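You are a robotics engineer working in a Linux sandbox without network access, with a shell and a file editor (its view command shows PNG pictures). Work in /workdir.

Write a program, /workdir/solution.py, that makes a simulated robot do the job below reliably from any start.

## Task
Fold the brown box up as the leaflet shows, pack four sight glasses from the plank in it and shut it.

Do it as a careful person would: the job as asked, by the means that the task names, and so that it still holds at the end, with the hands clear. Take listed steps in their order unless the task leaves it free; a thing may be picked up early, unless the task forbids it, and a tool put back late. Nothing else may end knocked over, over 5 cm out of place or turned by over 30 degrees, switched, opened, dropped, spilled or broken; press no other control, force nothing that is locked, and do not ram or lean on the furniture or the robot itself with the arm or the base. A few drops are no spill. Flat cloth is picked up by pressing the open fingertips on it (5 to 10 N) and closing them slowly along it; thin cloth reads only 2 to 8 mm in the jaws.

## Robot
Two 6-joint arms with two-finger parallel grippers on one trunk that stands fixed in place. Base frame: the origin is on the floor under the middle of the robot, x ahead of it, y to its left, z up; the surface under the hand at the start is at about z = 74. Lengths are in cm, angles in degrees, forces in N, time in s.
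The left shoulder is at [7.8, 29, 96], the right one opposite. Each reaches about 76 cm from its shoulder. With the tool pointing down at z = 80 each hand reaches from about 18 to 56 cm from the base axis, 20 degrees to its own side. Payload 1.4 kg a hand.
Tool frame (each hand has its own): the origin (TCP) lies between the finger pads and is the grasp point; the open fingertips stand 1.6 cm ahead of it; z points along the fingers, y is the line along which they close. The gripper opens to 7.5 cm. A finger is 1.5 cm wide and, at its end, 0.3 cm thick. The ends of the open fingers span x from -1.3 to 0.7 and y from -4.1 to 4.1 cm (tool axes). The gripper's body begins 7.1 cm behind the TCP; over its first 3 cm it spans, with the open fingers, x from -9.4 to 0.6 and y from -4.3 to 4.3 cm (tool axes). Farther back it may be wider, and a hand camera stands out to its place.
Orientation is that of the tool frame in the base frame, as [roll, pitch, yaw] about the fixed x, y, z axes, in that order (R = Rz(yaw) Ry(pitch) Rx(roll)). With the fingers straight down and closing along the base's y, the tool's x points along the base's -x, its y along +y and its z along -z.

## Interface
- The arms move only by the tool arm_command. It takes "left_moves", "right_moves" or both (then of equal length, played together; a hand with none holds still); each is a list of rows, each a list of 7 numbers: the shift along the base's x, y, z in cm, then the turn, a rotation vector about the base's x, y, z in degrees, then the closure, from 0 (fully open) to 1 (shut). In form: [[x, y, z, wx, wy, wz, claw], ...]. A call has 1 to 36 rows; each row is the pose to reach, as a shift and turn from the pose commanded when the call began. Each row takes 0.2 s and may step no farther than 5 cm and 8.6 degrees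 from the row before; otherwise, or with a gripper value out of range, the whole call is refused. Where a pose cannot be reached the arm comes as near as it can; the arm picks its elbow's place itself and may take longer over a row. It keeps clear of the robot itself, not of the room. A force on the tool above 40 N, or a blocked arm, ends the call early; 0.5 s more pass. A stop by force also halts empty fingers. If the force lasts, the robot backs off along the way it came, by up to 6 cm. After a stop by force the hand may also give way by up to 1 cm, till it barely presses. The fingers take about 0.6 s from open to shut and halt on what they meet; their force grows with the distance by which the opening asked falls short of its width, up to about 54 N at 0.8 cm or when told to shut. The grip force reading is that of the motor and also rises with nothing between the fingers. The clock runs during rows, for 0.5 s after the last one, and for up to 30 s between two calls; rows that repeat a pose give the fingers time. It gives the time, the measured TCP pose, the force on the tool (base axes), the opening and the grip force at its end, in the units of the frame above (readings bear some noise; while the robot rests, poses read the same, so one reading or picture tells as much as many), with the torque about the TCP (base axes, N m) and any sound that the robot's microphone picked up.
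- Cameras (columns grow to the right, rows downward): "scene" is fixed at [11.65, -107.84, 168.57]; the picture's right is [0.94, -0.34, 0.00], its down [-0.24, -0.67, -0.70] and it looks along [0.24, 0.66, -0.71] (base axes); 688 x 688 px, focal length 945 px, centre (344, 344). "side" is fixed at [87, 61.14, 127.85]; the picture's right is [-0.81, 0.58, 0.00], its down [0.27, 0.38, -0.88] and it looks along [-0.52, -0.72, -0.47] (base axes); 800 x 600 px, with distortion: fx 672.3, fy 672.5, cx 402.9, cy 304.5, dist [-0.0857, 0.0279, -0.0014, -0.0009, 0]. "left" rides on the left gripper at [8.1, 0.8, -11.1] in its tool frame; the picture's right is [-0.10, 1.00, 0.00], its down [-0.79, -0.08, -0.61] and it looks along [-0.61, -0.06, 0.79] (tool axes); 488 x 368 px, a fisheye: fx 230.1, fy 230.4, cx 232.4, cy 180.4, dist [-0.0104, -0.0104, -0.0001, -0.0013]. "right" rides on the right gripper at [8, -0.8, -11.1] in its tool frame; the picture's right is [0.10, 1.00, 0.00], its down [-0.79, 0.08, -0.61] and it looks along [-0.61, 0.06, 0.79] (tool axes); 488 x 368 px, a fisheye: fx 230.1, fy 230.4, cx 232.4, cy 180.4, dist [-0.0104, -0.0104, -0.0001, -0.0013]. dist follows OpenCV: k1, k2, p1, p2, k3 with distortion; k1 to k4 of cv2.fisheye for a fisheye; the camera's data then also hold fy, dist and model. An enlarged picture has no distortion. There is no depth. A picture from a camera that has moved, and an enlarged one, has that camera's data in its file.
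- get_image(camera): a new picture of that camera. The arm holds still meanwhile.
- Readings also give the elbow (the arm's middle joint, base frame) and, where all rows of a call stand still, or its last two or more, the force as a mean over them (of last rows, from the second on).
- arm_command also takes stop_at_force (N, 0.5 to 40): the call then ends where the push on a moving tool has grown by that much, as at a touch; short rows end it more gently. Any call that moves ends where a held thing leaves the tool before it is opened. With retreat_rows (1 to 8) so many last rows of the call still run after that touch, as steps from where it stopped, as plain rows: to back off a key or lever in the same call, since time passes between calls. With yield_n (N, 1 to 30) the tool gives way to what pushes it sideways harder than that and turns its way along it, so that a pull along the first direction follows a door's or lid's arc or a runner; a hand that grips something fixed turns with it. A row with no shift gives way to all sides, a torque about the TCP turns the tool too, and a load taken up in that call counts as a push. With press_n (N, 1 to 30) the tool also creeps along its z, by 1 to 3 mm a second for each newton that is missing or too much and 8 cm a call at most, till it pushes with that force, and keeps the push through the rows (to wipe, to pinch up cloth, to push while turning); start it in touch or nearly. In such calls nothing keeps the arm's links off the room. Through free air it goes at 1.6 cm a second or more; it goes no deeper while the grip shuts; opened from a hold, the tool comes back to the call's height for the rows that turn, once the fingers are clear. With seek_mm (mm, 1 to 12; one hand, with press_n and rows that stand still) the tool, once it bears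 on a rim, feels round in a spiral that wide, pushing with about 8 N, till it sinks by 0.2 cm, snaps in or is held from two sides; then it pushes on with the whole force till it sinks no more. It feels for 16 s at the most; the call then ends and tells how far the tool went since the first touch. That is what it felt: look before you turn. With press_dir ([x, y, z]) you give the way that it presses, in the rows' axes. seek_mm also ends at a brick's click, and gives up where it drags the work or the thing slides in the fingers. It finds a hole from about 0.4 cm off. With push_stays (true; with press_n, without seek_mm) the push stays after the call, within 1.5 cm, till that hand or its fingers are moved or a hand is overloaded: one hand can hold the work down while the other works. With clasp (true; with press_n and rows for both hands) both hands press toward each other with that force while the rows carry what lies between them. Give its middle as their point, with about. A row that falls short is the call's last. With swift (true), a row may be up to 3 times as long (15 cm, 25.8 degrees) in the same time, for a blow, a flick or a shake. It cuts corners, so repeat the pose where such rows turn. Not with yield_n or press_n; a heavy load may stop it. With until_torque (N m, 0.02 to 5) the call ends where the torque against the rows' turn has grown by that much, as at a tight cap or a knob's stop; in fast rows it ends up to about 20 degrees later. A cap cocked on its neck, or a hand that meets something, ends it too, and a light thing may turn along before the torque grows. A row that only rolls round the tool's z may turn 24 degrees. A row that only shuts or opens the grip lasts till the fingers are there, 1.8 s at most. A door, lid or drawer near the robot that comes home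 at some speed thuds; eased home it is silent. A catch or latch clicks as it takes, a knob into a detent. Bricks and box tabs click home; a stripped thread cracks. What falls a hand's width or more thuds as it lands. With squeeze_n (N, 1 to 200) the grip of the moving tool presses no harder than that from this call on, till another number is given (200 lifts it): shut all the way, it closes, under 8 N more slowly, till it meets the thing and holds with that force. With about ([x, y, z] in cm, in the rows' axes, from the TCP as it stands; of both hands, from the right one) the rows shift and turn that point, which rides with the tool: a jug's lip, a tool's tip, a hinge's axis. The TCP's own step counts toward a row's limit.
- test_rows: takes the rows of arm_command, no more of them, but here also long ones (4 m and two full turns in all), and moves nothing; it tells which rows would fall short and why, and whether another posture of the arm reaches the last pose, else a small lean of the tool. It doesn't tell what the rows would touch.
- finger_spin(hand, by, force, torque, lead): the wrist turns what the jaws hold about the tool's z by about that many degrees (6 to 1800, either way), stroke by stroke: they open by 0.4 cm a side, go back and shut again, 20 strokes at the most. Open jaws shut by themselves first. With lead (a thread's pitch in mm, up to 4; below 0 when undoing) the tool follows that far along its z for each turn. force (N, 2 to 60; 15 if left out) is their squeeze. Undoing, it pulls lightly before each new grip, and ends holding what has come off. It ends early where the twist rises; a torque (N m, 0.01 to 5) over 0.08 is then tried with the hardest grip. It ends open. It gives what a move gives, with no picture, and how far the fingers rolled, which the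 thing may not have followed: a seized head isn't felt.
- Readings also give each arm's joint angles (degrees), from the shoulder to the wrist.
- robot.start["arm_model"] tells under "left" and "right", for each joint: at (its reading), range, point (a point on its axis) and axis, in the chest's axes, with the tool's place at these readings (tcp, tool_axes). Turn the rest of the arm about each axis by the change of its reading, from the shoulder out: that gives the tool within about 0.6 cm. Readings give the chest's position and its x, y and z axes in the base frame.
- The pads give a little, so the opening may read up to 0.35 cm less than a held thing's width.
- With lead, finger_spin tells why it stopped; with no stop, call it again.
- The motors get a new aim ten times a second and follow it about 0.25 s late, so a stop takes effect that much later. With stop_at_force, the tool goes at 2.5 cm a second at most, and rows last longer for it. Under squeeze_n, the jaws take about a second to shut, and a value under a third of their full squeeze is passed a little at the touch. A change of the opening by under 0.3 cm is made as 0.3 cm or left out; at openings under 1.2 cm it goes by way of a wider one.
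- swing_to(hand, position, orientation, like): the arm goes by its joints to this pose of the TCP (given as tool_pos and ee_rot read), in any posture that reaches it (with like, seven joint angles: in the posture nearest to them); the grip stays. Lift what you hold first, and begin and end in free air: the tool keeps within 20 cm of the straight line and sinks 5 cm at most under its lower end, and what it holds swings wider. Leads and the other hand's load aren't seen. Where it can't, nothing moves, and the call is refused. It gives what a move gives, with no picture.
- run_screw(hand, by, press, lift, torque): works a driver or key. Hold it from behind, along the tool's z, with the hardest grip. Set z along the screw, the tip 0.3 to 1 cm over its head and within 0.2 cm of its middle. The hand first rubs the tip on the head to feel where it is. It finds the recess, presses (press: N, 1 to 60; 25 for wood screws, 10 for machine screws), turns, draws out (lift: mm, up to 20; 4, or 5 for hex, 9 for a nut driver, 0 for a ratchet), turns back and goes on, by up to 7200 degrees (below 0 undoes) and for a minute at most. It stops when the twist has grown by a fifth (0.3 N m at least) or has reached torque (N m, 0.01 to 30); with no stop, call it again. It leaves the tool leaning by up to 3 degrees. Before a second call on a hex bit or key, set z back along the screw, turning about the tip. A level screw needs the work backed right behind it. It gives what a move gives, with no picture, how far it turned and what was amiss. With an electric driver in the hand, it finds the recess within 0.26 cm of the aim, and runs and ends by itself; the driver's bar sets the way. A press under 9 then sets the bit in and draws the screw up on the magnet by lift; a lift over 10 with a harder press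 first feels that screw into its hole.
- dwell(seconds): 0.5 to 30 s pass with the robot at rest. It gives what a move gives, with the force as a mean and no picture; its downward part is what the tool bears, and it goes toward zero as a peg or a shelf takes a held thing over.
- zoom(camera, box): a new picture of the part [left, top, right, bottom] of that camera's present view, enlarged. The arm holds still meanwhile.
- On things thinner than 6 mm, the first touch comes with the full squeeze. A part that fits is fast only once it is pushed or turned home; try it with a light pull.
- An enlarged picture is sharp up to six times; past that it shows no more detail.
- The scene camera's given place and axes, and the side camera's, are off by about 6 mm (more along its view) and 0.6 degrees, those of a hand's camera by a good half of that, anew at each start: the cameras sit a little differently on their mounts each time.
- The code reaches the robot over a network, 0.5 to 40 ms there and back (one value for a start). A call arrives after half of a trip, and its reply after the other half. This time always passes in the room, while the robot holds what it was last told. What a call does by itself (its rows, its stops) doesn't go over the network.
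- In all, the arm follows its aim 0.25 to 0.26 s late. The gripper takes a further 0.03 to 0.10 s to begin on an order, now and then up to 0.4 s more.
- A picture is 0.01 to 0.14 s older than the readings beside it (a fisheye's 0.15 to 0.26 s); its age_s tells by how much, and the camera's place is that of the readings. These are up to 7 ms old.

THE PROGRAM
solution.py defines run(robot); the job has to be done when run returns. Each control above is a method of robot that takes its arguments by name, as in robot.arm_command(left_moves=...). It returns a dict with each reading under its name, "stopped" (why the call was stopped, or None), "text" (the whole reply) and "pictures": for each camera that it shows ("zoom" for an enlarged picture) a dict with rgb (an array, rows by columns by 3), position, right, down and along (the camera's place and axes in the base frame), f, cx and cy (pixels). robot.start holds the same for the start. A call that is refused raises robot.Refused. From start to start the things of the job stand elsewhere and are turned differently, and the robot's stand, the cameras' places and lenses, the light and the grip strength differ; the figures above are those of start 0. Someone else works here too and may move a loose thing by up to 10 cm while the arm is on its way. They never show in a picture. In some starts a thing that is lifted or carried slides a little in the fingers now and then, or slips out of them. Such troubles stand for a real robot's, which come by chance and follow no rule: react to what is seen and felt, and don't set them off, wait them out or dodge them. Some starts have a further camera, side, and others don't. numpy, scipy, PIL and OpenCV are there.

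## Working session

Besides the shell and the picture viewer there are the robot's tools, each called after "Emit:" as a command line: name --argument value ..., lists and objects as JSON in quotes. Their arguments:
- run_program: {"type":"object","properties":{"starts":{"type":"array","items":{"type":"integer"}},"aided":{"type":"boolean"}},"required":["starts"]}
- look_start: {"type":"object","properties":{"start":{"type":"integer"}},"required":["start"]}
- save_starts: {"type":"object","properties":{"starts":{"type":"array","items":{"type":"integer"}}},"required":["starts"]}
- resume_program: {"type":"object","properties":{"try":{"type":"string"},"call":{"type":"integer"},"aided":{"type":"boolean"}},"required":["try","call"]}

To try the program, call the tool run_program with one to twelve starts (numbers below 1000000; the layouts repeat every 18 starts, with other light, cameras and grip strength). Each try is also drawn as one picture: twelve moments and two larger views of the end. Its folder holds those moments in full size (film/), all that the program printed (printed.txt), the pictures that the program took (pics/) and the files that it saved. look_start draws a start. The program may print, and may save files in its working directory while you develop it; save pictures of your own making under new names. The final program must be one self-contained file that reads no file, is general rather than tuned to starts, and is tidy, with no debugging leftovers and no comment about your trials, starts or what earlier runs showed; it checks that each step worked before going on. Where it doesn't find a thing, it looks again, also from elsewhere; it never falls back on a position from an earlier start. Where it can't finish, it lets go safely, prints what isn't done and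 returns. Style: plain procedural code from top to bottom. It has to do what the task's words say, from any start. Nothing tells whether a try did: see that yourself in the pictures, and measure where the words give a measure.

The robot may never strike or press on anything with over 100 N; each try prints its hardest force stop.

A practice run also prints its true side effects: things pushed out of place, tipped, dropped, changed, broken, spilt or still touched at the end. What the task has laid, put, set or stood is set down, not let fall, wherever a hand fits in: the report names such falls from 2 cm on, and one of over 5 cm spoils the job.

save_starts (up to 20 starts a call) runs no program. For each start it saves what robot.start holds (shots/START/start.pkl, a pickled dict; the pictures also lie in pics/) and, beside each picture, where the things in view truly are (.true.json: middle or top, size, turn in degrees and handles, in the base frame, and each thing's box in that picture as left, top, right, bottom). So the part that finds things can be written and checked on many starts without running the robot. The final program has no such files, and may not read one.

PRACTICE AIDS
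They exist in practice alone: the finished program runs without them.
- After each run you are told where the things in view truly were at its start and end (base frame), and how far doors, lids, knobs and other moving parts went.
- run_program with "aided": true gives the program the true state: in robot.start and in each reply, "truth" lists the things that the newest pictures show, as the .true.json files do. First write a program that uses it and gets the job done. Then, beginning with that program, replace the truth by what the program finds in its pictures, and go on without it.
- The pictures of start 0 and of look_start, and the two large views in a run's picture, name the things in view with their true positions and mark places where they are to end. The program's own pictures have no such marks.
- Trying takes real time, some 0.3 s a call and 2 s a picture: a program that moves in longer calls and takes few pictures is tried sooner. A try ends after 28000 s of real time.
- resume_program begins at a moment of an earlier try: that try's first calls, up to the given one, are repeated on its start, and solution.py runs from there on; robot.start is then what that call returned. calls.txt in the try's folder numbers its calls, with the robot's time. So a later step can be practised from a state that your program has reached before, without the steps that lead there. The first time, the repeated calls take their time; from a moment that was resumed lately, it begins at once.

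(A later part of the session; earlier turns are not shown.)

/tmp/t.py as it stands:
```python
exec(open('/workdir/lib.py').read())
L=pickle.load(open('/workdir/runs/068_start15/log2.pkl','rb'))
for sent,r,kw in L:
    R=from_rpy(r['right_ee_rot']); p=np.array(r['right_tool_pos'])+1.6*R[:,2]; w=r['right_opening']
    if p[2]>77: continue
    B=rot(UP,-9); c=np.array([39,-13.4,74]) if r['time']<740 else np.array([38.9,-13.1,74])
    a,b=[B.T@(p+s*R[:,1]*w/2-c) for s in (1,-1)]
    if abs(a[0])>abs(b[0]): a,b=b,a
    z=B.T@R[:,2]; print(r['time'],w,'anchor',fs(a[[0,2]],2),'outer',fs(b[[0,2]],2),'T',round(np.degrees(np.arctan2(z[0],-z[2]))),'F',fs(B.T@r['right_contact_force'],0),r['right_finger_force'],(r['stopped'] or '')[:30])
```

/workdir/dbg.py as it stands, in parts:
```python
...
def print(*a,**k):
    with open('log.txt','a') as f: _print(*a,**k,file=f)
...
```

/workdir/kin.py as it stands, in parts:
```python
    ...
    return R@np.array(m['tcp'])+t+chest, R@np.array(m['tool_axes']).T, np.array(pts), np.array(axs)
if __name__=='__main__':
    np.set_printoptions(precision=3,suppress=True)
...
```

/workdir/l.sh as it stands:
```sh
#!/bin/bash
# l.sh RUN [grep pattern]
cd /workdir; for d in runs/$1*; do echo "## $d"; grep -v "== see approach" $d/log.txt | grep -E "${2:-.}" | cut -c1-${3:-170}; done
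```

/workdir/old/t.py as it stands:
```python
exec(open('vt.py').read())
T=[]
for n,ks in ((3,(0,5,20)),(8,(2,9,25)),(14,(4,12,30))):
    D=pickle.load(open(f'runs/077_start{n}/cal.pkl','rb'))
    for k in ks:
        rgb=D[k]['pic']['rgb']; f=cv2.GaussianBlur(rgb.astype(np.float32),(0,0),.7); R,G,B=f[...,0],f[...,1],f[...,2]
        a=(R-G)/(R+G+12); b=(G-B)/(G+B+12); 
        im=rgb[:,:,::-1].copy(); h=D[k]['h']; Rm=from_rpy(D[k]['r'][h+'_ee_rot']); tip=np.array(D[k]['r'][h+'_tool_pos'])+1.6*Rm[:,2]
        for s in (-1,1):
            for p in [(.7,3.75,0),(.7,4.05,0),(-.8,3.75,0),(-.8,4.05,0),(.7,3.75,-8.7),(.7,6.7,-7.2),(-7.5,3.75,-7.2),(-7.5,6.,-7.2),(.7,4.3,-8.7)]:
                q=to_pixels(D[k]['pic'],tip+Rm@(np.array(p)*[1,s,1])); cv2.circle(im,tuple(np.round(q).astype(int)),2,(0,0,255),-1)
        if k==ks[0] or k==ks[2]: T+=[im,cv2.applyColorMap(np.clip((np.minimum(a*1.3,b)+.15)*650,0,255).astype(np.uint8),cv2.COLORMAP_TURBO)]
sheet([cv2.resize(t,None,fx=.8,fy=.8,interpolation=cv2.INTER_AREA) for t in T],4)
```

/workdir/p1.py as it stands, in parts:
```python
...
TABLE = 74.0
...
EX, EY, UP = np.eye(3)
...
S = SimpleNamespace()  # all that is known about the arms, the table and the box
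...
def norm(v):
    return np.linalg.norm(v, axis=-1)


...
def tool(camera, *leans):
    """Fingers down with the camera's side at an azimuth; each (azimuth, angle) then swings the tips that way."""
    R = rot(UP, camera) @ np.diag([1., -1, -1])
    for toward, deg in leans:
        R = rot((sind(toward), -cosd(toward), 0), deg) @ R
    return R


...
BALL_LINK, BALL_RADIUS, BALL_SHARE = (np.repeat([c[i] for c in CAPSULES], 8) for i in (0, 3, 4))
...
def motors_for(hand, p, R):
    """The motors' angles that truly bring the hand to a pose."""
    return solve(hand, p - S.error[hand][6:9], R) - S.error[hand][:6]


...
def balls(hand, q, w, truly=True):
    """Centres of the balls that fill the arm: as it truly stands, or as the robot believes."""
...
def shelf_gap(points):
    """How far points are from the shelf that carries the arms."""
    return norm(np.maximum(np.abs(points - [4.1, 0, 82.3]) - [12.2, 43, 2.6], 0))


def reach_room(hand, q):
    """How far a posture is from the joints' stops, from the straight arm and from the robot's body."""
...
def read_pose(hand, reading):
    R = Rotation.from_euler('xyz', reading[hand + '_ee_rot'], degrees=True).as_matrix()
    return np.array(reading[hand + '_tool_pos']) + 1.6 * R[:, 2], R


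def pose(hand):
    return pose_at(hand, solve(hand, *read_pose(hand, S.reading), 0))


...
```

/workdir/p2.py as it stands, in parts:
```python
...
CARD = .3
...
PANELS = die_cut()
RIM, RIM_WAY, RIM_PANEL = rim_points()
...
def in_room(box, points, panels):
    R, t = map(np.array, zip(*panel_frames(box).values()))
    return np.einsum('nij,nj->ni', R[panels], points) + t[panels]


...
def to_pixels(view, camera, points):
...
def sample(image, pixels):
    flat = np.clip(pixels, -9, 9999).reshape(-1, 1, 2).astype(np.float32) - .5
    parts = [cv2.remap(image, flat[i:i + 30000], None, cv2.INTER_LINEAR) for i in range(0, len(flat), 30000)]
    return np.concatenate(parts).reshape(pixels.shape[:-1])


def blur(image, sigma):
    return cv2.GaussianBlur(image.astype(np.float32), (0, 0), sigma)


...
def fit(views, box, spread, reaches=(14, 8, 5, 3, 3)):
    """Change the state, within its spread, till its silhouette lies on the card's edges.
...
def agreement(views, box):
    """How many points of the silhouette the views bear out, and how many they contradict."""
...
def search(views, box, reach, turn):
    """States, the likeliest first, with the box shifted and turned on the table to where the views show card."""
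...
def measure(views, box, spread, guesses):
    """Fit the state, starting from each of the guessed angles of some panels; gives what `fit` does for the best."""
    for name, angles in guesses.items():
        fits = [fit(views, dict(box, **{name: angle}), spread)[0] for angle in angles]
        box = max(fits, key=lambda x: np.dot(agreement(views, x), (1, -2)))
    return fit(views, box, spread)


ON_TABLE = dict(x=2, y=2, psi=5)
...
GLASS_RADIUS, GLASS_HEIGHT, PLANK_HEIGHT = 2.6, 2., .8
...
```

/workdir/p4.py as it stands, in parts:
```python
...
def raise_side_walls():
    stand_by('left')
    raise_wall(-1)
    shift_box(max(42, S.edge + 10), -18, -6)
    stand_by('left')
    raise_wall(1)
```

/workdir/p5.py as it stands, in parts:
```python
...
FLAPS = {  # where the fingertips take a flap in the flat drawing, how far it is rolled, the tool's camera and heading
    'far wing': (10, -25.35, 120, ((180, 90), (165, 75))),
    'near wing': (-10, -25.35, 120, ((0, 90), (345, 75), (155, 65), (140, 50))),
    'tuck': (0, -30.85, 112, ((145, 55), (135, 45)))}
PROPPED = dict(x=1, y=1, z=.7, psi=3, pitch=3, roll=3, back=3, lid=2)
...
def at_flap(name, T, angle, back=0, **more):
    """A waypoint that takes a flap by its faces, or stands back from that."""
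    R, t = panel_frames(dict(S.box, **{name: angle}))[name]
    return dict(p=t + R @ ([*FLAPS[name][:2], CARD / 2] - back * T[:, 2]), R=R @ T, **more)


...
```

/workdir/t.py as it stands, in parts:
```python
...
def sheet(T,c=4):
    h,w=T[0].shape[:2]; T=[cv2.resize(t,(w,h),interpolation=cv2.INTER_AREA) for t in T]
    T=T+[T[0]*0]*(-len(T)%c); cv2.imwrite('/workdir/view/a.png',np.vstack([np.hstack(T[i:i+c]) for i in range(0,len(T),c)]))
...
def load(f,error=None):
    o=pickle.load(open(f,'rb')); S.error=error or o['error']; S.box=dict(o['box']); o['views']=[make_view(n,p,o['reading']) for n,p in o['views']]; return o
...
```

View /workdir/view/a.png

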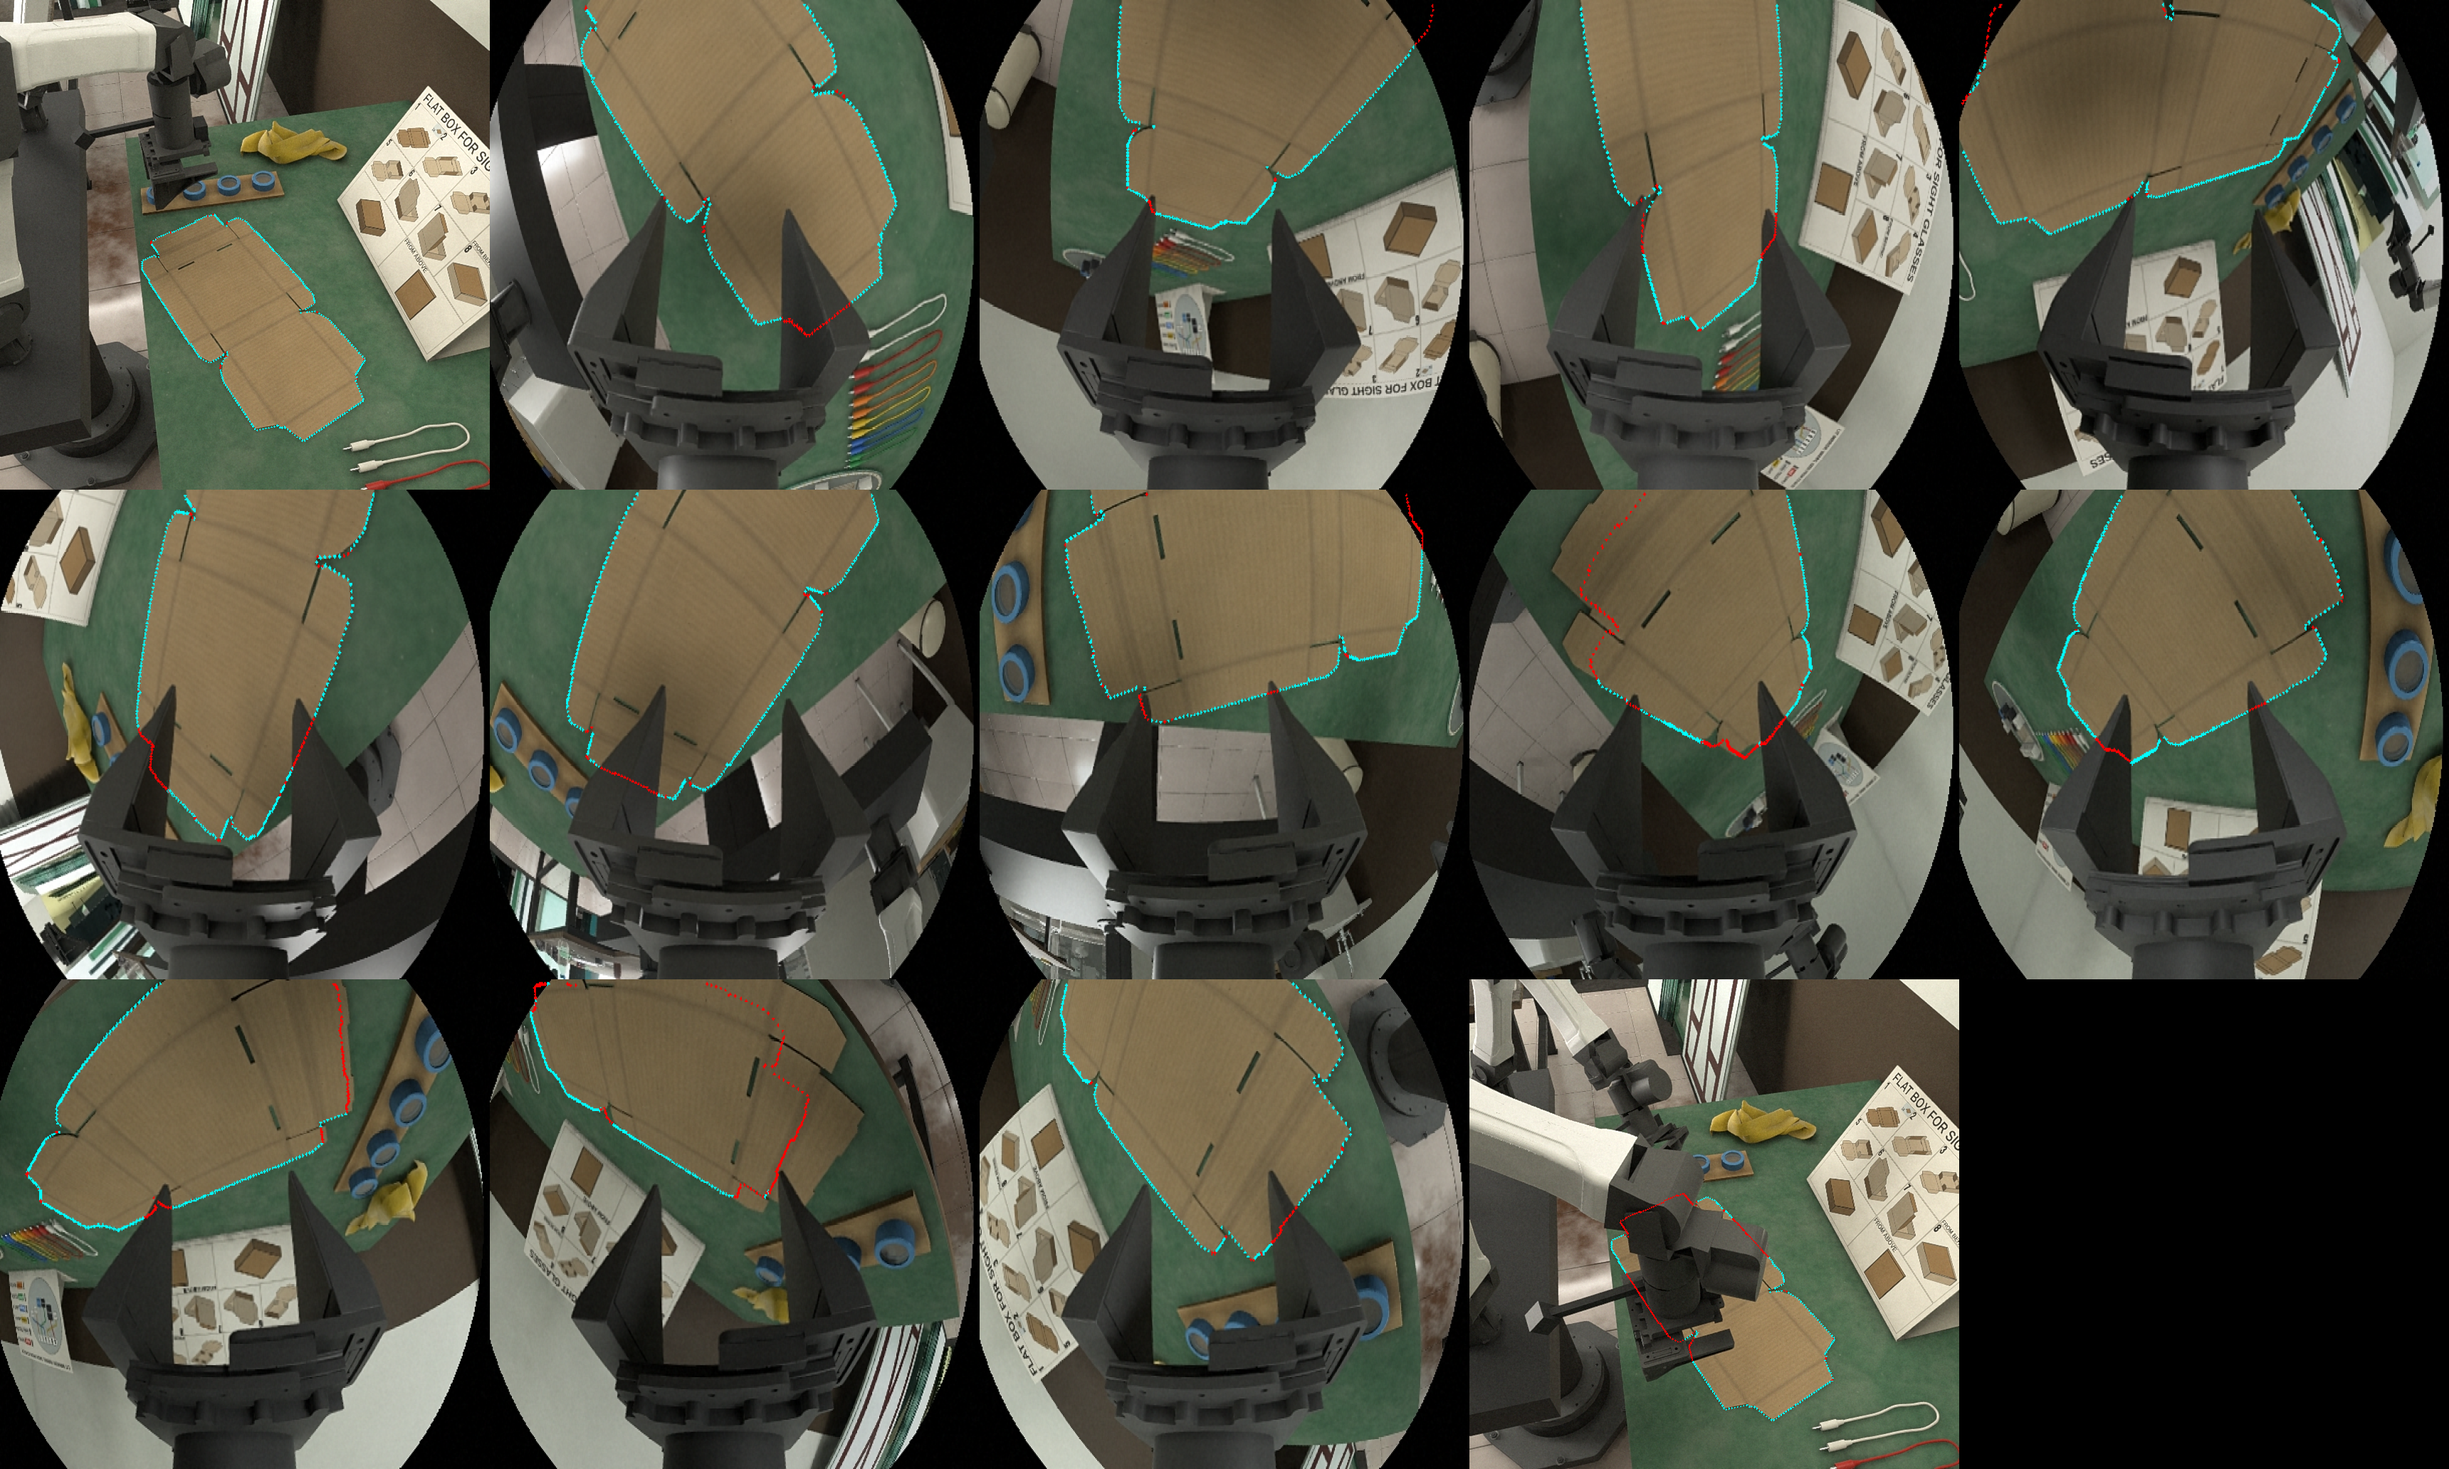

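```bash
cd /workdir && cat > c7.py <<'E'
exec(open('/workdir/t.py').read())
T=[]
for run in sys.argv[1:]:
    f=sorted(glob.glob(f'/workdir/runs/{run}/look*.pkl'))[-1]; o=load(f)
    print(run,[np.round(t['centre'],1).tolist() for t in o['glasses']], {k:v.round(2) for k,v in S.gain.items()})
    xs, ys = np.arange(10, 75, .15), np.arange(-45, 50, .15)
    grid = np.stack(np.meshgrid(xs, ys, TABLE + .8 + GLASS_HEIGHT, indexing='ij'), -1)[:, :, 0]
    r = np.hypot(*np.mgrid[-22:23, -22:23]) * .15
    ring, rest = np.abs(r - GLASS_RADIUS + .3) < .25, (np.abs(r - GLASS_RADIUS - .4) < .25) | (r < 1.3)
    kernel = np.float32(ring / ring.sum() - rest / rest.sum())
    for v in o['views']:
        sc=cv2.filter2D(sample(v['blue'], to_pixels(v, v['camera'], grid)), -1, kernel); out=[]
        for _ in range(6):
            m=grid[np.unravel_index(np.argmax(sc), sc.shape)]; out.append(f'{m[0]:.0f},{m[1]:.0f}:{sc.max():.2f}'); sc[norm(grid-m)<4.7]=0
        print(v['name'],*out)
        T.append(cv2.resize(v['picture']['rgb'][:,:,::-1],(400,320)))
sheet(T,3)
E
python3 c7.py 098_start6 098_start8
```

```text
098_start6 [[40.0, -14.8, 75.3], [33.4, -14.1, 75.3], [55.6, 14.0, 75.8], [39.6, 15.2, 75.8]] {'left': array([0.88, 0.85, 0.83]), 'right': array([0.78, 0.78, 0.79]), 'scene': array([0.8 , 0.82, 0.85])}
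left 34,-14:0.45 40,-14:0.42 40,-10:0.02 33,-9:0.02 32,-18:0.01 40,-19:0.01
right 34,-15:0.43 40,-16:0.40 40,14:0.20 56,12:0.20 51,10:0.04 36,11:0.03
scene 34,-15:0.52 40,-16:0.52 56,11:0.04 42,-12:0.02 36,-11:0.02 52,8:0.01
098_start8 [[41.2, -16.0, 75.3], [34.6, -15.3, 75.3], [42.8, -9.6, 75.3], [57.0, 14.8, 75.8]] {'left': array([0.78, 0.76, 0.77]), 'right': array([1.09, 1.06, 1.11]), 'scene': array([0.91, 0.93, 0.99])}
left 35,-14:0.45 43,-9:0.45 41,-15:0.43 34,-10:0.03 48,-10:0.01 43,-19:0.01
right 35,-16:0.46 41,-17:0.44 43,-11:0.39 56,13:0.16 52,11:0.04 51,47:0.03
scene 35,-16:0.56 41,-17:0.56 43,-10:0.51 52,44:0.03 54,50:0.03 47,-8:0.02
```

View /workdir/view/a.png

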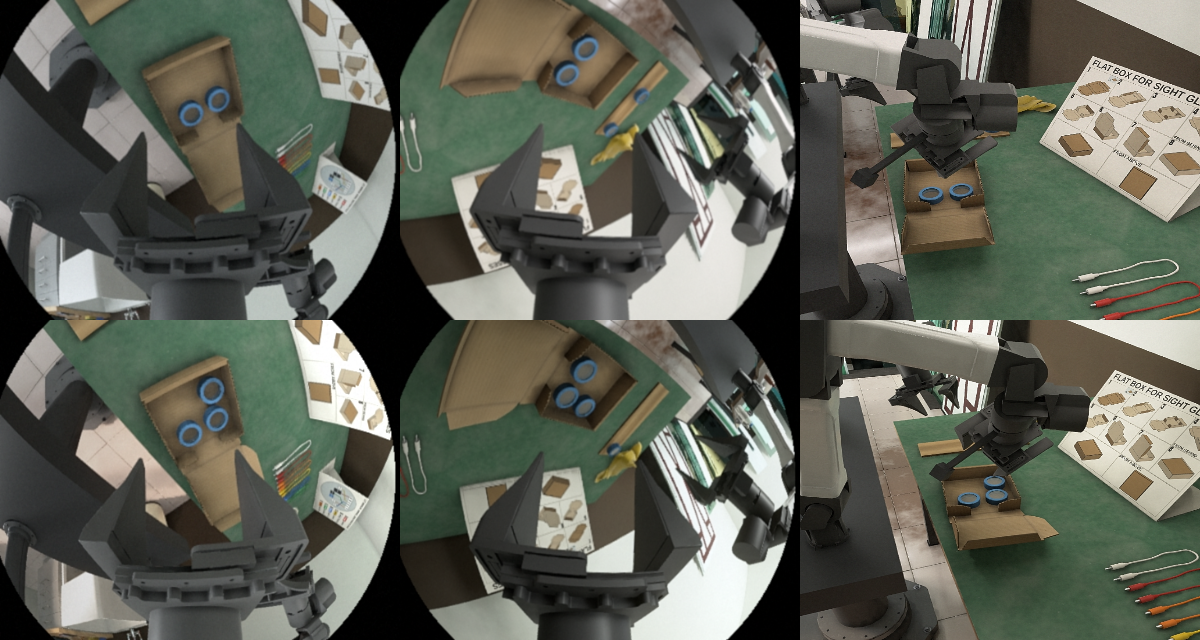

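```bash
cd /workdir && ./l.sh 098_start3 . 150 | sed -n '/raise_side_walls() done/,$p' | head -34; ./l.sh 098_start8 . 150 | sed -n '/turn_ears_in() done/,/flatten_wing(1) done/p' | grep -v '^   [lr] ' | cut -c1-140
```

```text
-- raise_side_walls() done #520 t576 cpu 30
  pinch l -8.49 5.70 1.50 |e 0.2 -0.3 0.1 |r -1 -1 -0 |F -1 1 2 | 0.2 55.7
  ear r 6.92 6.63 1.28 |e 1.5 1.2 -0.0 |r 3 -3 0 |F -4 4 0 | 3.6 3.0
== bent #533 t610 box 38.0 -22.0 -17 tilt 4 F 89 N 80 Ffe 82
  ear r 7.18 -5.05 1.57 |e 1.7 0.3 0.3 |r 1 -4 0 |F -3 -1 1 | 3.56 0.0
== bent #539 t625 box 39.2 -19.0 -8 (e 0.07 0.58 -1.4) F 77 N 85 Ffe 44 Fbe 163
  ear r -6.57 -5.32 1.23 |e -1.1 0.1 -0.1 |r 0 3 -0 |F 2 -2 -2 | 3.56 0.0
== bent #546 t637 box 39.1 -19.1 -9 (e 0.17 0.68 -0.4) Fbe 83 Nbe 165
  pinch r 8.77 -3.97 1.56 |e 0.2 0.0 0.2 |r 0 -0 -0 |F 2 0 -0 | 0.22 44.3
  ear l -6.45 5.43 1.25 |e -1.0 0.0 -0.1 |r -1 3 -1 |F -2 3 2 | 3.58 0.1
== bent #564 t668 box 40.0 -19.4 -9 (e -0.62 0.90 0.1) F 86 N 66 Nfe 159
== see turn_ears_in:1219 #571 t678 box 40.0 -19.4 -9 (e -0.32 0.84 0.3) N 65(75) Ffe 44(83) Nfe 80(83)
-- turn_ears_in() done #571 t678 cpu 4
  pinch r 8.43 -4.15 1.34 |e -0.1 -0.1 -0.1 |r -0 0 -0 |F 0 0 0 | 0.2 56.9
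== under #588 t698 box 39.7 -19.7 -10 tilt 17 F 90 bk 16
== 90 #591 t703 box 39.2 -19.3 -5 (e 0.45 0.73 -3.7) Ffe 57 fr 7 top 100 in 10 bk 1
   l -4.03 10.59 5.33 |e -0.0 1.9 -1.7 |r 5 1 2 |F -3 13 2 | 0.0 43.6
== over #593 t705 box 39.2 -19.3 -5 (e 0.45 0.73 -3.7) Ffe 73 fr 0 top 121
   l -4.09 5.49 6.52 |e -0.1 -0.0 0.0 |r 0 -1 -0 |F -2 3 4 | 5.2 0.1
== (5, 4.9) #595 t706 box 39.2 -19.3 -6 (e 0.45 0.73 -2.7) Ffe 85 Nfe 86 top 135 in 8
   l -4.18 5.22 4.60 |e -0.2 0.2 -0.3 |r 1 -0 -0 |F -2 3 5 | 5.2 0.1
== (5, 3.4) #597 t708 box 39.2 -19.3 -6 (e 0.45 0.73 -2.7) Ffe 91 Nfe 91 top 145
   l -4.24 5.51 2.93 |e -0.2 0.5 -0.5 |r 2 0 -0 |F -1 3 3 | 4.32 0.0
== (5.5, 2.1) #599 t709 box 39.2 -19.3 -6 (e 0.45 0.73 -2.7) Ffe 100 Nfe 98 top 155
   l -4.24 5.93 1.83 |e -0.2 0.4 -0.3 |r 1 0 -1 |F -1 4 5 | 3.42 0.6
== (6.3, 1.4) #601 t710 box 39.2 -19.3 -6 (e 0.45 0.73 -2.7) Ffe 105 top 158
   l -4.15 6.77 1.42 |e -0.2 0.5 0.0 |r 1 0 -0 |F -4 3 9 | 2.44 0.9
== shut #603 t712 box 39.3 -19.2 -6 (e 0.35 0.63 -2.7) Ffe 99 Nfe 92 top 134 in 36
   l -3.64 8.16 1.78 |e 0.4 -0.1 0.4 |r 1 -1 -0 |F -1 -3 10 | 0.18 56.3
-- fold_front() done #605 t715 cpu 1
== see click_tabs:1263 #613 t724 box 37.8 -15.2 -4 (e -0.44 0.88 0.3) F 87(88) N 64(88) Ffe 98(90) fr -0(90) top 129(75) in 42(105)
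== sq 15 #634 t751 box 37.7 -15.1 -4 (e -0.34 0.78 0.3) F 92 top 126 in 48
   r 6.40 8.05 4.21 |e -0.1 0.0 -0.0 |r -0 -0 -0 |F -1 -1 18 | 0.0 41.7
== sq 40 #637 t754 box 37.7 -15.0 -5 (e -0.34 0.68 1.3)
-- turn_ears_in() done #542 t637 cpu 7
  pinch r 9.05 -3.91 1.49 |e 0.5 0.1 0.1 |r -0 -1 0 |F -3 -1 2 | 0.2 49.0
== under #562 t659 box 40.5 -18.5 -2 tilt 17 F 92 bk 14
== 90 #565 t664 box 40.1 -17.4 0 (e -0.28 -0.25 -2.3) Ffe 90 Nfe 92 fr 91 top 8 in 5 bk -0
== over #567 t666 box 40.1 -17.6 0 (e -0.28 -0.05 -2.3) N 76 Ffe 105 Nfe 102 top 45 in 13
== (5, 4.9) #569 t667 box 40.1 -17.6 0 (e -0.28 -0.05 -2.3) N 83 Nfe 108 top 68
== (5, 3.4) #571 t668 box 40.1 -17.6 0 (e -0.28 -0.05 -2.3) N 92 Ffe 97 Nfe 101 top 93
== (5.5, 2.1) #573 t670 box 40.1 -17.6 0 (e -0.28 -0.05 -2.3) Ffe 92 Nfe 92 top 98 in 34
   STOP 574 stopped in row 1 (left hand): the held thing left the tool;  fold_front:1248
== (6.3, 1.4) #576 t672 box 40.1 -17.6 0 (e -0.28 -0.05 -2.3) in 52
== shut #578 t674 box 40.1 -17.6 0 (e -0.28 -0.05 -2.3) top 77 in 88
-- fold_front() done #580 t677 cpu 1
== see click_tabs:1263 #588 t689 box 38.1 -14.9 -5 tilt 1 N 88(88) Ffe 90(90) Nfe 90(90) top 73(75) in 108(105)
   heard click, click click_tabs:1271
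== sq 15 #602 t709 box 37.9 -14.7 -6 (e 0.06 0.32 1.2) top 89 in 91
== sq 40 #605 t712 box 37.9 -14.6 -7 tilt 1
-- click_tabs() done #610 t729 cpu 5
  pinch l 0.06 8.34 1.45 |e 0.1 -0.0 -0.1 |r -0 0 0 |F 1 -2 3 | 0.87 53.2
far wing 13.6 [ 51.   2.   0. -28.  28.] [-1.  0.  0.]
== see crease_flap:1356 #627 t751 box 47.2 -4.8 -27 tilt 27
  far wing r 11.38 -25.23 -0.42 |e 1.4 0.1 0.0 |r -0 -4 -3 |F -1 1 -0 | 0.23 27.5
   STOP 637 stopped in row 16 (right hand): the held thing left the tool crease_lid:1376 crease_flap:1362
== rolled #639 t772 box 47.1 -4.7 -28 tilt 27
near wing 9.0 [52.  2.  0. -9. 31.] [-0.9  0.4 -0. ]
== see crease_flap:1356 #650 t791 box 50.5 -5.1 -8 tilt 30
  near wing r -9.96 -25.28 -0.92 |e 0.0 0.0 -0.0 |r -0 -0 0 |F -1 1 2 | 0.23 27.8
== rolled #658 t811 box 50.6 -5.1 -8 tilt 30 tk -23 Nw 116
tuck 13.6 [49.  1.  0.  0. 25.] [-0.8  0.6 -0. ]
== see crease_flap:1356 #668 t828 box 48.8 -7.4 0 tilt 25 tk -8(0) Nw 58(56)
  tuck r 0.16 -30.80 -1.82 |e 0.2 -0.0 -0.2 |r -0 -0 -0 |F 2 -3 -1 | 0.23 27.9
== rolled #676 t847 box 48.8 -7.3 0 tilt 24 tk 108
-- crease_lid() done #686 t866 cpu 7
== held #708 t888 box 37.9 -12.4 -7 (e 0.37 0.12 -0.7) Nw 172
-- flatten_wing(-1) done #709 t891 cpu 1
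== held #730 t913 box 38.0 -12.4 -7 (e 0.37 0.27 -0.9)
-- flatten_wing(1) done #731 t916 cpu 1
```

```bash
cd /workdir && cat > ws.py <<'E'
#!/usr/bin/env python3
import sys,glob,re
for d in sorted(glob.glob(f'/workdir/runs/{sys.argv[1]}*')):
    L=open(d+'/log.txt').read().splitlines(); st={'F':0,'N':0}; o=[]; held=None; x='?'; psi='?'; cur=''
    for l in L:
        if 'raise_side_walls() done' in l: break
        m=re.search(r'box (\S+) (\S+) (\S+)',l)
        if l.startswith('bend'): cur+='b'+l.split()[1]
        if l.startswith('prise'): cur+='p'
        if 'STOP' in l: cur+='!' if 'force' in l else '~'
        if '== ' in l:
            for a,v in re.findall(r' (F|N) (-?\d+)',l.split('==')[1]): st[a]=int(v)
            w='F' if st['N']>74 and (st['F']>0 or 'shift' in ''.join(L[:L.index(l)]) or 1) else 'N'
            if '== held' in l: held=dict(st)
            if 'see raise_wall' in l:
                o.append(f"{cur}[{x}]"+(f"^{held['N']}/{held['F']}" if held else '')+f">{st['N']}/{st['F']}"); held=None; cur=''
            if m and 'see' in l: x=f'{float(m.group(1)):.0f},{m.group(3)}'
    t=' '.join(o); t=re.sub(r'(\d+)/0\b',r'\1',t); t=re.sub(r'[\^>](7[5-9]|8\d|9\d)/(\d+)',lambda m:m.group(0)[0]+'F'+m.group(2),t)
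    print(d.split('/')[-1],t)
E
chmod +x ws.py; ./ws.py 098; grep -n "crease_flap:13[56]" runs/098_start8/trace.txt | sed -n '4,14p' | cut -d' ' -f1,4- | sed 's/ l .* | / /' | cut -c1-150
```

```text
098_start0 p[42,-20]>5 p[42,-20]>18 b14[40,-18]^60>34 b33[38,-17]^142>84 p[42,-16]>F7 b13[41,-16]^F45>F19 b19[39,-15]^F46>F22 ![40,-15]>F25 b24[39,-14]^F66>F37 b36[40,-15]^F139>F82
098_start1 
098_start3 p[40,-10]>5 p[38,-7]>20 b21[39,-7]^74>40 b42[41,-8]^119>66 b68[38,-7]^124>69 ![39,-7]>69 p[43,-11]>68/9 b12[43,-11]^68/51>68/26 b26[41,-10]^68/112>68/65 b57[39,-9]^68/141>68/84
098_start4 p[44,19]>7 b7[40,21]^19>19 b18[40,21]^57>26 b31[40,20]^90>52 b55[38,20]^121>74 p[41,-6]>74/11 b14[41,-6]^74/40>74/16 b17[39,-5]^74/42>74/20 b21[39,-5]^74/56>74/24 b24[40,-5]^74/80>74/42 b41[40,-6]^74/135>74/80
098_start5 p[43,-36]>15 b9[39,-36]^53>32 b27[41,-36]^139>82 b6[42,-26]^82>82 !b7[42,-27]^82>82 b7[42,-27]^82>82 b6[42,-27]^82>82 b7[42,-27]^82>82 b6[42,-27]^82>82 b7[42,-27]^82>82 b7[42,-27]^82>82 b7[43,-27]^82>82 b6[43,-27]^82>81 b7[43,-28]^81>81 b6[41,-27]^81>81
098_start6 p[45,32]>12 b17[38,35]^44>24 b28[36,35]^90>51 b54[38,35]^138>81 p[41,-16]>81 p[40,-15]>F15 b16[39,-15]^F65>F29 b29[38,-15]^F96>F55 b54[40,-16]^F114>F67 b67[38,-15]^F136>F80
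098_start7 p[38,-33]>4 p[38,-33]>20 b20[37,-31]^56>26 ~~~b23[38,-32]^112>65 b68[37,-31]^130>75 p[40,-6]>F8 b14[40,-6]^F44>F27 ~b32[39,-5]^F66>F32 ![39,-7]>F59 b56[39,-7]^F132>F76 b73[38,-7]^F141>F84
098_start8 p[43,-17]>5 p[44,-16]>18 b16[39,-13]^55>32 ~b32[38,-12]^112>65 b69[40,-13]^135>80 p[42,-5]>F10 b13[42,-5]^F60>F29 b28[42,-5]^F91>F52 b49[40,-4]^F138>F82
098_start9 p[42,-32]>7 p[42,-32]>24 b22[38,-29]^90>52 b55[39,-31]^140>83 p[41,-1]>F12 b18[41,-1]^F57>F25 b25![40,0]^F65>F35 ~b26[37,2]^F112>F66 ![38,1]>F70 b65[37,2]^F144>F86
623:623 crease_flap:1355 watch:787 go:747 r 41.2 -29.0 101.2 F 3 0 1 w 7.48 g 0.1
624:624 crease_flap:1356 see:1663 see:669 look:1658 look:529 wait:311 r 41.2 -29.0 101.2 F 3 -0 0 w 7.48 g 0.0
625:625 crease_flap:1356 see:1663 see:669 look:1658 look:530 
626:626 crease_flap:1356 see:1663 see:669 look:1658 look:530 
627:627 crease_flap:1356 see:1663 see:669 look:1658 look:530 
628:628 crease_flap:1357 hover:753 go:747 r 42.6 -35.8 92.9 F 0 -2 1 w 6.96 g 0.0
629:629 crease_flap:1357 hover:755 trim:322 r 43.1 -36.5 92.3 F -3 3 1 w 6.96 g 0.0
630:630 crease_flap:1357 hover:755 trim:322 r 43.3 -36.7 92.2 F -2 3 0 w 6.96 g 0.1
631:631 crease_flap:1357 hover:755 trim:322 r 43.2 -36.7 92.3 F -1 3 1 w 6.96 g 0.1
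632:632 crease_flap:1358 r 45.6 -32.0 90.0 F 1 -2 0 w 6.96 g 0.1
633:633 crease_flap:1359 trim:322 r 45.8 -32.2 90.2 F -0 -1 -1 w 6.96 g 0.1
```

```bash
cd /workdir && sed -n '633,639p' runs/098_start8/trace.txt | cut -d' ' -f1,3- | sed 's/ l .* | / /' | cut -c1-150; cat dry.py | head -70; cat dry_extra.py | head -30; ls runs/098_start7 | tail -12 | tr '\n' ' '
```

```text
633 crease_lid:1376 crease_flap:1359 trim:322 r 45.8 -32.2 90.2 F -0 -1 -1 w 6.96 g 0.1
634 crease_lid:1376 crease_flap:1359 trim:322 r 46.0 -32.3 90.6 F 0 -0 -2 w 6.96 g 0.1
635 crease_lid:1376 crease_flap:1359 trim:322 r 45.9 -32.3 90.7 F 1 -1 -1 w 6.96 g 0.1
636 crease_lid:1376 crease_flap:1360 r 46.0 -32.3 90.8 F 0 1 -1 w 0.23 g 27.5
637 crease_lid:1376 crease_flap:1362 r 45.1 -30.8 92.9 F 2 -3 -0 w 0.0 g 41.0
638 crease_lid:1376 crease_flap:1362 r 43.2 -30.5 93.3 F 3 -2 -1 w 0.0 g 41.3
639 crease_lid:1376 crease_flap:1363 peek:1644 
"""dry.py 'steps' starts... : kinematic dry run"""
exec(open('/workdir/t.py').read())
import traceback
def fs(v,n=1): return ' '.join(f'{x:.{n}f}' for x in v)
for f in sorted(glob.glob('p[4-9].py')): exec(compile(open(f).read(),f,'exec'))
def where(): return ' '.join(f'{f.name}:{f.lineno}' for f in traceback.extract_stack() if f.filename[:2] in ('p4','p5','p6','p7'))
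worst={}
class Fake:
    class Refused(Exception): pass
    def __init__(s,start): s.start=start; s.r={k:v for k,v in start.items() if k not in ('pictures','arm_model')}; s.r['stopped']=None
    def arm_command(s,**k):
        q={}
        for h in HANDS:
            p,R=read_pose(h,s.r); m=k.get(h+'_moves')
            if not m: continue
            m=np.array(m); Rs=from_rotvec(m[:,3:6])@R; tcp=p-1.6*R[:,2]+m[:,:3]; q[h]=solve(h,tcp+1.6*Rs[...,2],Rs,0)
            s.r[h+'_tool_pos']=list(tcp[-1]); s.r[h+'_ee_rot']=list(Rotation.from_matrix(Rs[-1]).as_euler('xyz',degrees=True)); s.r[h+'_opening']=max(OPEN*(1-m[-1,6]),.5); s.r[h+'_finger_force']=0
            w=where(); a=worst.setdefault((w,h),[9,9,0]); rr=reach_room(h,q[h]); a[2]=q[h][np.argmin(rr)] if rr.min()<a[0] else a[2]; a[0]=min(a[0],rr.min()); a[1]=min(a[1],arm_gap(h,q[h],OPEN*(1-m[:,6].mean())).min())
        return dict(s.r)
    def dwell(s,**k): return dict(s.r)
def see(*a,**k): return []
def peek(*a): pass
def show(*a): pass
def touch_down(hand,z): move(hand,dict(p=S.aim[hand]['p']-UP))
def press(hand,n,tries=0): move(hand,dict(F=n*UP)); S.heard+='click click'
def trim(*a): pass
def keep_pressing(hand,n): return n*UP
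def load_centre(h): return ZERO
_pw,_bw=prise_wall,bend_wall
def prise_wall(s,e): _pw(s,e); S.box[SIDES[s]]=15; S.box['x']-=s
def bend_wall(s,e,d): _bw(s,e,d); S.box[SIDES[s]]+=33; S.box['x']-=s
_print=print
exec(open('dry_extra.py').read())
for n in sys.argv[2:]:
    st,th=shot(n); t=th['brown box']; S.error={n:np.zeros(15) for n in (*HANDS,'scene','side')}
    views=[make_view(k,p,st) for k,p in st['pictures'].items()]
    begin(Fake(st)); S.box.update(x=t['centre'][0],y=t['centre'][1],z=0.,psi=t['yaw']%360-180); map_table(views); TH=th
    real=glob.glob(f'runs/*_start{n}/cp*calibrate*')
    if real: s=pickle.load(open(sorted(real)[-1],'rb'))[0]; S.clear,S.edge=s['clear'],s['edge']
    else:
        cells=np.stack([*np.indices(MAP_SHAPE)*MAP_STEP+MAP_ORIGIN[:,None,None]],-1); gl=[t['centre'][:2] for f in glob.glob(f'shots/{n}/pics/*.true.json') for t in json.load(open(f))['things'] if t['name']=='sight glass']
        pl=[t['centre'][:2] for f in glob.glob(f'shots/{n}/pics/*.true.json') for t in json.load(open(f))['things'] if 'plug' in t['name']]
        d=cdist(cells.reshape(-1,2),gl).min(1)-4.5
        if pl: d=np.minimum(d,cdist(cells.reshape(-1,2),pl).min(1)-1)
        d=np.minimum(d,S.edge+39-cells[...,0].ravel())
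        S.clear=np.float32(d.clip(0).reshape(MAP_SHAPE))
    worst.clear(); out=[]; print=lambda *a,**k:out.extend(a) if type(a[0])==list or a[0] in FLAPS else 0
    park('right')
    for step in sys.argv[1].split(';'):
        try: exec(step)
        except Trouble as e: out.append(f'TROUBLE {e} {[f"{f.name}:{f.lineno}" for f in traceback.extract_tb(e.__traceback__)][2:]}'); break
        out.append(fs([S.box[k] for k in ('x','y','psi')],0)+' |')
    print=_print; print(n,'edge',S.edge,*out)
    for (w,h),a in worst.items():
        if a[0]<1.5 or a[1]<.8: print('     ',h[0],fs(a[:2]),w,'q',fs(a[2],0))
def glass_truth(*a): pass
def glass_near(hand,foot): return foot
def holds_glass(h): return True
def dry_pack():
    G={tuple(t['centre']) for f in glob.glob(f'shots/{n}/pics/*.true.json') for t in json.load(open(f))['things'] if t['name']=='sight glass'}
    G=sorted(map(np.array,G),key=lambda g:norm(g-BASE['left']))
    for i,place in enumerate(PLACES[:len(G)]):
        watch('left', point(0, 6, 2), (110, 125, 140, 95), (65, 55), (36, 42)); carry_glass(G[i]-UP,place,G[i+1:]+[point(*p,1.3) for p in PLACES[:i]])
def skip():
    S.box.update({name: 90. for name in PANELS if 'ear' in name or name in ('far','near','front','top','inner')}); S.box.update(free_place(max(38,S.edge+11),-12,-8)); S.box.update({'far wing':95,'near wing':95,'tuck':55,'back':24}); stand_by('left'); stand_by('right')
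look0573.pkl look0601.pkl look0606.pkl look0624.pkl look0631.pkl look0638.pkl look0650.pkl look0657.pkl pics printed.txt solution.py trace.txt 
```

```bash
cd /workdir && cat > c8.py <<'E'
exec(open('/workdir/t.py').read())
def edge_map(v):
    L=np.log(blur(v['picture']['rgb'].mean(2),.6)+12)
    v['gx'],v['gy']=cv2.Sobel(L,cv2.CV_32F,1,0)/8,cv2.Sobel(L,cv2.CV_32F,0,1)/8
def scores(views,box,name,angles):
    _, crease, way, _ = PANELS[name]
    i = (RIM_PANEL == list(PANELS).index(name)) & (RIM[:, 2] == 0) & ((RIM[:, :2] - crease) @ way > .8)
    out=[]
    for a in angles:
        b=dict(box,**{name:a}); P=in_room(b,RIM[i]+CARD/2*UP,RIM_PANEL[i]); Q=in_room(b,RIM[i]+CARD/2*UP+.2*RIM_WAY[i],RIM_PANEL[i]); c=e=0
        for v in views:
            p=to_pixels(v,v['camera'],P); t=to_pixels(v,v['camera'],Q)-p; n=t[:,::-1]*[1,-1]/(norm(t)[:,None]+1e-9)
            c+=np.minimum(sample(v['cut'],p),.06).mean()
            pr=p[:,None]+n[:,None]*np.arange(-2,2.1,1)[:,None]
            g=np.abs(sample(v['gx'],pr)*n[:,:1]+sample(v['gy'],pr)*n[:,1:]).max(1)*(sample(v['brown'],pr).max(1)>.6)
            e+=np.minimum(g,.06).mean()
        out.append((c,e))
    return np.array(out).T
if __name__=='__main__':
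  tag,names=sys.argv[1],sys.argv[2].split(',')
  angles=np.arange(-4,130,4)
  for f in sorted(glob.glob('/workdir/runs/09[08]*/look*.pkl')):
    w=pickle.load(open(f,'rb'))['where']
    if tag not in w or (len(sys.argv)>3 and sys.argv[3] in w): continue
    o=load(f); V=o['views']; [edge_map(v) for v in V]; box=fit(V,S.box,dict(ON_TABLE,far=10,near=10) if 'ear' in names[0] else PROPPED if 'crease' in tag else dict(ON_TABLE,back=8))[0]; t=[]
    for n in names:
        c,e=scores(V,box,n,angles); ag=[np.dot(agreement(V,dict(box,**{n:a})),(1,-2)) for a in angles]
        t.append(f"{o['stale'].get(n,-99):.0f}:{angles[c.argmax()]}/{angles[e.argmax()]}/{angles[np.argmax(ag)]}")
    print(f.split('/')[-2],f[-8:-4],''.join(v['name'][0] for v in V),*t)
E
python3 c8.py turn_ears_in "far front ear,near front ear,far back ear,near back ear" pinch; python3 c8.py bend_back "far wing,near wing,tuck" pinch; python3 c8.py flatten_wing "far wing,near wing,tuck"
```

```text
090_start1 0442 lr 83:88/80/124 80:80/76/68 86:84/84/100 81:80/80/72
090_start2 0513 lr 82:80/80/96 80:80/76/8 85:84/80/40 86:84/88/128
098_start0 0580 lr 82:88/84/88 84:64/80/4 83:84/80/48 87:88/88/68
098_start3 0571 lr 44:48/44/48 80:76/80/4 83:84/84/100 83:84/84/128
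098_start4 0655 lr 81:84/84/128 77:76/80/4 83:84/80/108 80:80/84/124
098_start6 0548 lr -1:104/8/0 -0:96/4/0 2:12/12/0 -0:4/0/0
098_start6 0594 lr 86:92/80/128 81:84/80/72 86:92/88/12 85:88/92/128
098_start7 0650 lr 0:112/0/-4 -1:4/0/-4 -0:68/64/8 7:36/4/4
098_start8 0542 lr 86:88/88/92 79:80/80/80 86:84/84/116 84:84/84/68
098_start9 0578 lr 78:76/80/96 78:76/76/60 82:80/76/8 85:84/84/68
090_start1 0656 lr 66:80/76/68 96:96/100/128 56:56/60/56
090_start2 0715 lr 94:128/128/100 96:96/100/128 54:56/72/56
098_start4 0871 lr 94:128/100/96 97:104/100/128 55:88/64/60
098_start6 0797 lr 95:128/128/96 96:92/92/128 55:60/60/56
098_start8 0747 lr 0:-4/-4/0 96:88/100/128 54:56/72/52
098_start9 0800 lr 95:104/100/96 96:100/96/80 51:80/68/56
090_start1 0593 lr 58:128/128/56 58:64/60/60 56:56/52/52
090_start1 0618 lr 58:56/88/56 96:104/104/108 56:56/88/52
090_start2 0658 lr 59:128/68/60 58:60/60/56 54:56/52/56
090_start2 0679 lr 59:56/84/56 96:104/104/108 54:56/96/52
098_start4 0805 lr 54:16/72/56 59:64/56/56 55:56/52/52
098_start4 0833 lr 54:56/88/56 98:128/104/108 55:56/52/52
098_start6 0737 lr 59:124/128/56 58:60/60/116 55:60/56/56
098_start6 0759 lr 59:60/60/56 96:104/108/108 55:60/56/56
098_start8 0691 lr -0:128/-4/-4 58:60/56/56 54:56/92/52
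098_start8 0713 lr 0:20/-4/4 96:104/100/104 54:56/96/52
098_start9 0734 lr 60:16/20/56 56:60/60/56 51:48/44/48
098_start9 0762 lr 60:92/60/52 96:104/104/104 51:56/48/48
```

```bash
cd /workdir && cat > c9.py <<'E'
exec(open('/workdir/t.py').read())
for f in sorted(glob.glob('p[4-9].py')): exec(compile(open(f).read(),f,'exec'))
def restore(f):
    o=load(f); vars(S).update(o['state']); S.reading=o['reading']; return o
o=restore('runs/098_start8/look0627.pkl'); print(S.error['right'], S.error['left'])
print({k:round(float(S.box[k]),1) for k in PROPPED}, {k:o['stale'].get(k) for k in ('x','y','psi','tilt','back','lid')})
S.box=measure(o['views'],S.box,{**ON_TABLE,**PROPPED},{})[0]; print({k:round(float(S.box[k]),1) for k in PROPPED})
for c in FLAPS['far wing'][3]:
  T=tool(c[0],(c[1],90))
  for x in ((0,5.5),(0,0),(60,0),(120,0)):
    w=at_flap('far wing',T,*x); q=motors_for('right',w['p'],w['R']); print(c,x,w['p'],q,reach_room('right',q).round(1))
print('--0'); o=restore(sorted(glob.glob('runs/098_start0/look*'))[-1]); q=S.motors['left']; print(q,reach_room('left',q),S.error['left'], pose('left')[0], read_pose('left',S.reading)[0])
b=balls('left',q,0,False); g=shelf_gap(b)-BALL_RADIUS; print(g.min(),g.argmin(),b[g.argmin()])
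E
python3 c9.py
```

```text
[ 0.3  -0.35  1.54  1.23 -1.21  0.77  1.65  0.61  0.15  0.27 -0.06  0.18  0.05 -0.05  0.16] [-0.69  0.22  0.33 -2.9   1.49  1.82 -0.41  0.57  0.6   0.28  0.15  0.01 -0.05 -0.06 -0.05]
{'x': 47.6, 'y': -4.6, 'z': 4.4, 'psi': -27.6, 'pitch': 27.5, 'roll': 0.0, 'back': 0.0, 'lid': 0.0} {'x': 47.2, 'y': -4.8, 'psi': -27.0, 'tilt': 27, 'back': -0.0, 'lid': -0.7}
{'x': 47.6, 'y': -4.6, 'z': 4.5, 'psi': -27.0, 'pitch': 27.4, 'roll': 0.7, 'back': -0.2, 'lid': -2.5}
(180, 90) (0, 5.5) [ 43.88 -33.85  91.98] [-33.36  36.77  90.72  62.88  65.78  12.63] 16.9
(180, 90) (0, 0) [ 46.15 -29.4   89.67] [-25.99  34.7   99.7   40.21  66.42  -4.74] 17.4
(180, 90) (60, 0) [ 45.55 -28.18  91.43] [-21.97  21.36 107.19  37.53  65.91  45.84] 17.0
(180, 90) (120, 0) [ 43.58 -27.16  91.46] [-20.68   7.69 124.83  30.91  65.63 102.91] 15.1
(165, 75) (0, 5.5) [ 42.69 -33.04  91.91] [-34.98  17.4  120.63  20.54  65.69 -15.53] 14.3
(165, 75) (0, 0) [ 46.15 -29.4   89.67] [-26.55  20.91 124.61  -1.6   61.91 -31.99] 15.4
(165, 75) (60, 0) [ 45.55 -28.18  91.43] [-25.41  16.89 127.49  -5.99  76.07  20.78] 11.9
(165, 75) (120, 0) [ 43.58 -27.16  91.46] [-25.29  26.21 110.76  65.25  78.53 141.38] -23.4
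--0
[-59.4   41.16 101.78  17.31  24.82  49.98] 0.576123361243128 [ 0.49  0.51  0.49  2.48  0.33 -0.59  0.8   0.85  0.19  0.39 -0.1   0.07  0.16 -0.1  -0.04] [34.81 -5.34 75.54] [34.41 -7.9  76.27]
0.576123361243128 55 [18.08 -4.9  82.05]
```

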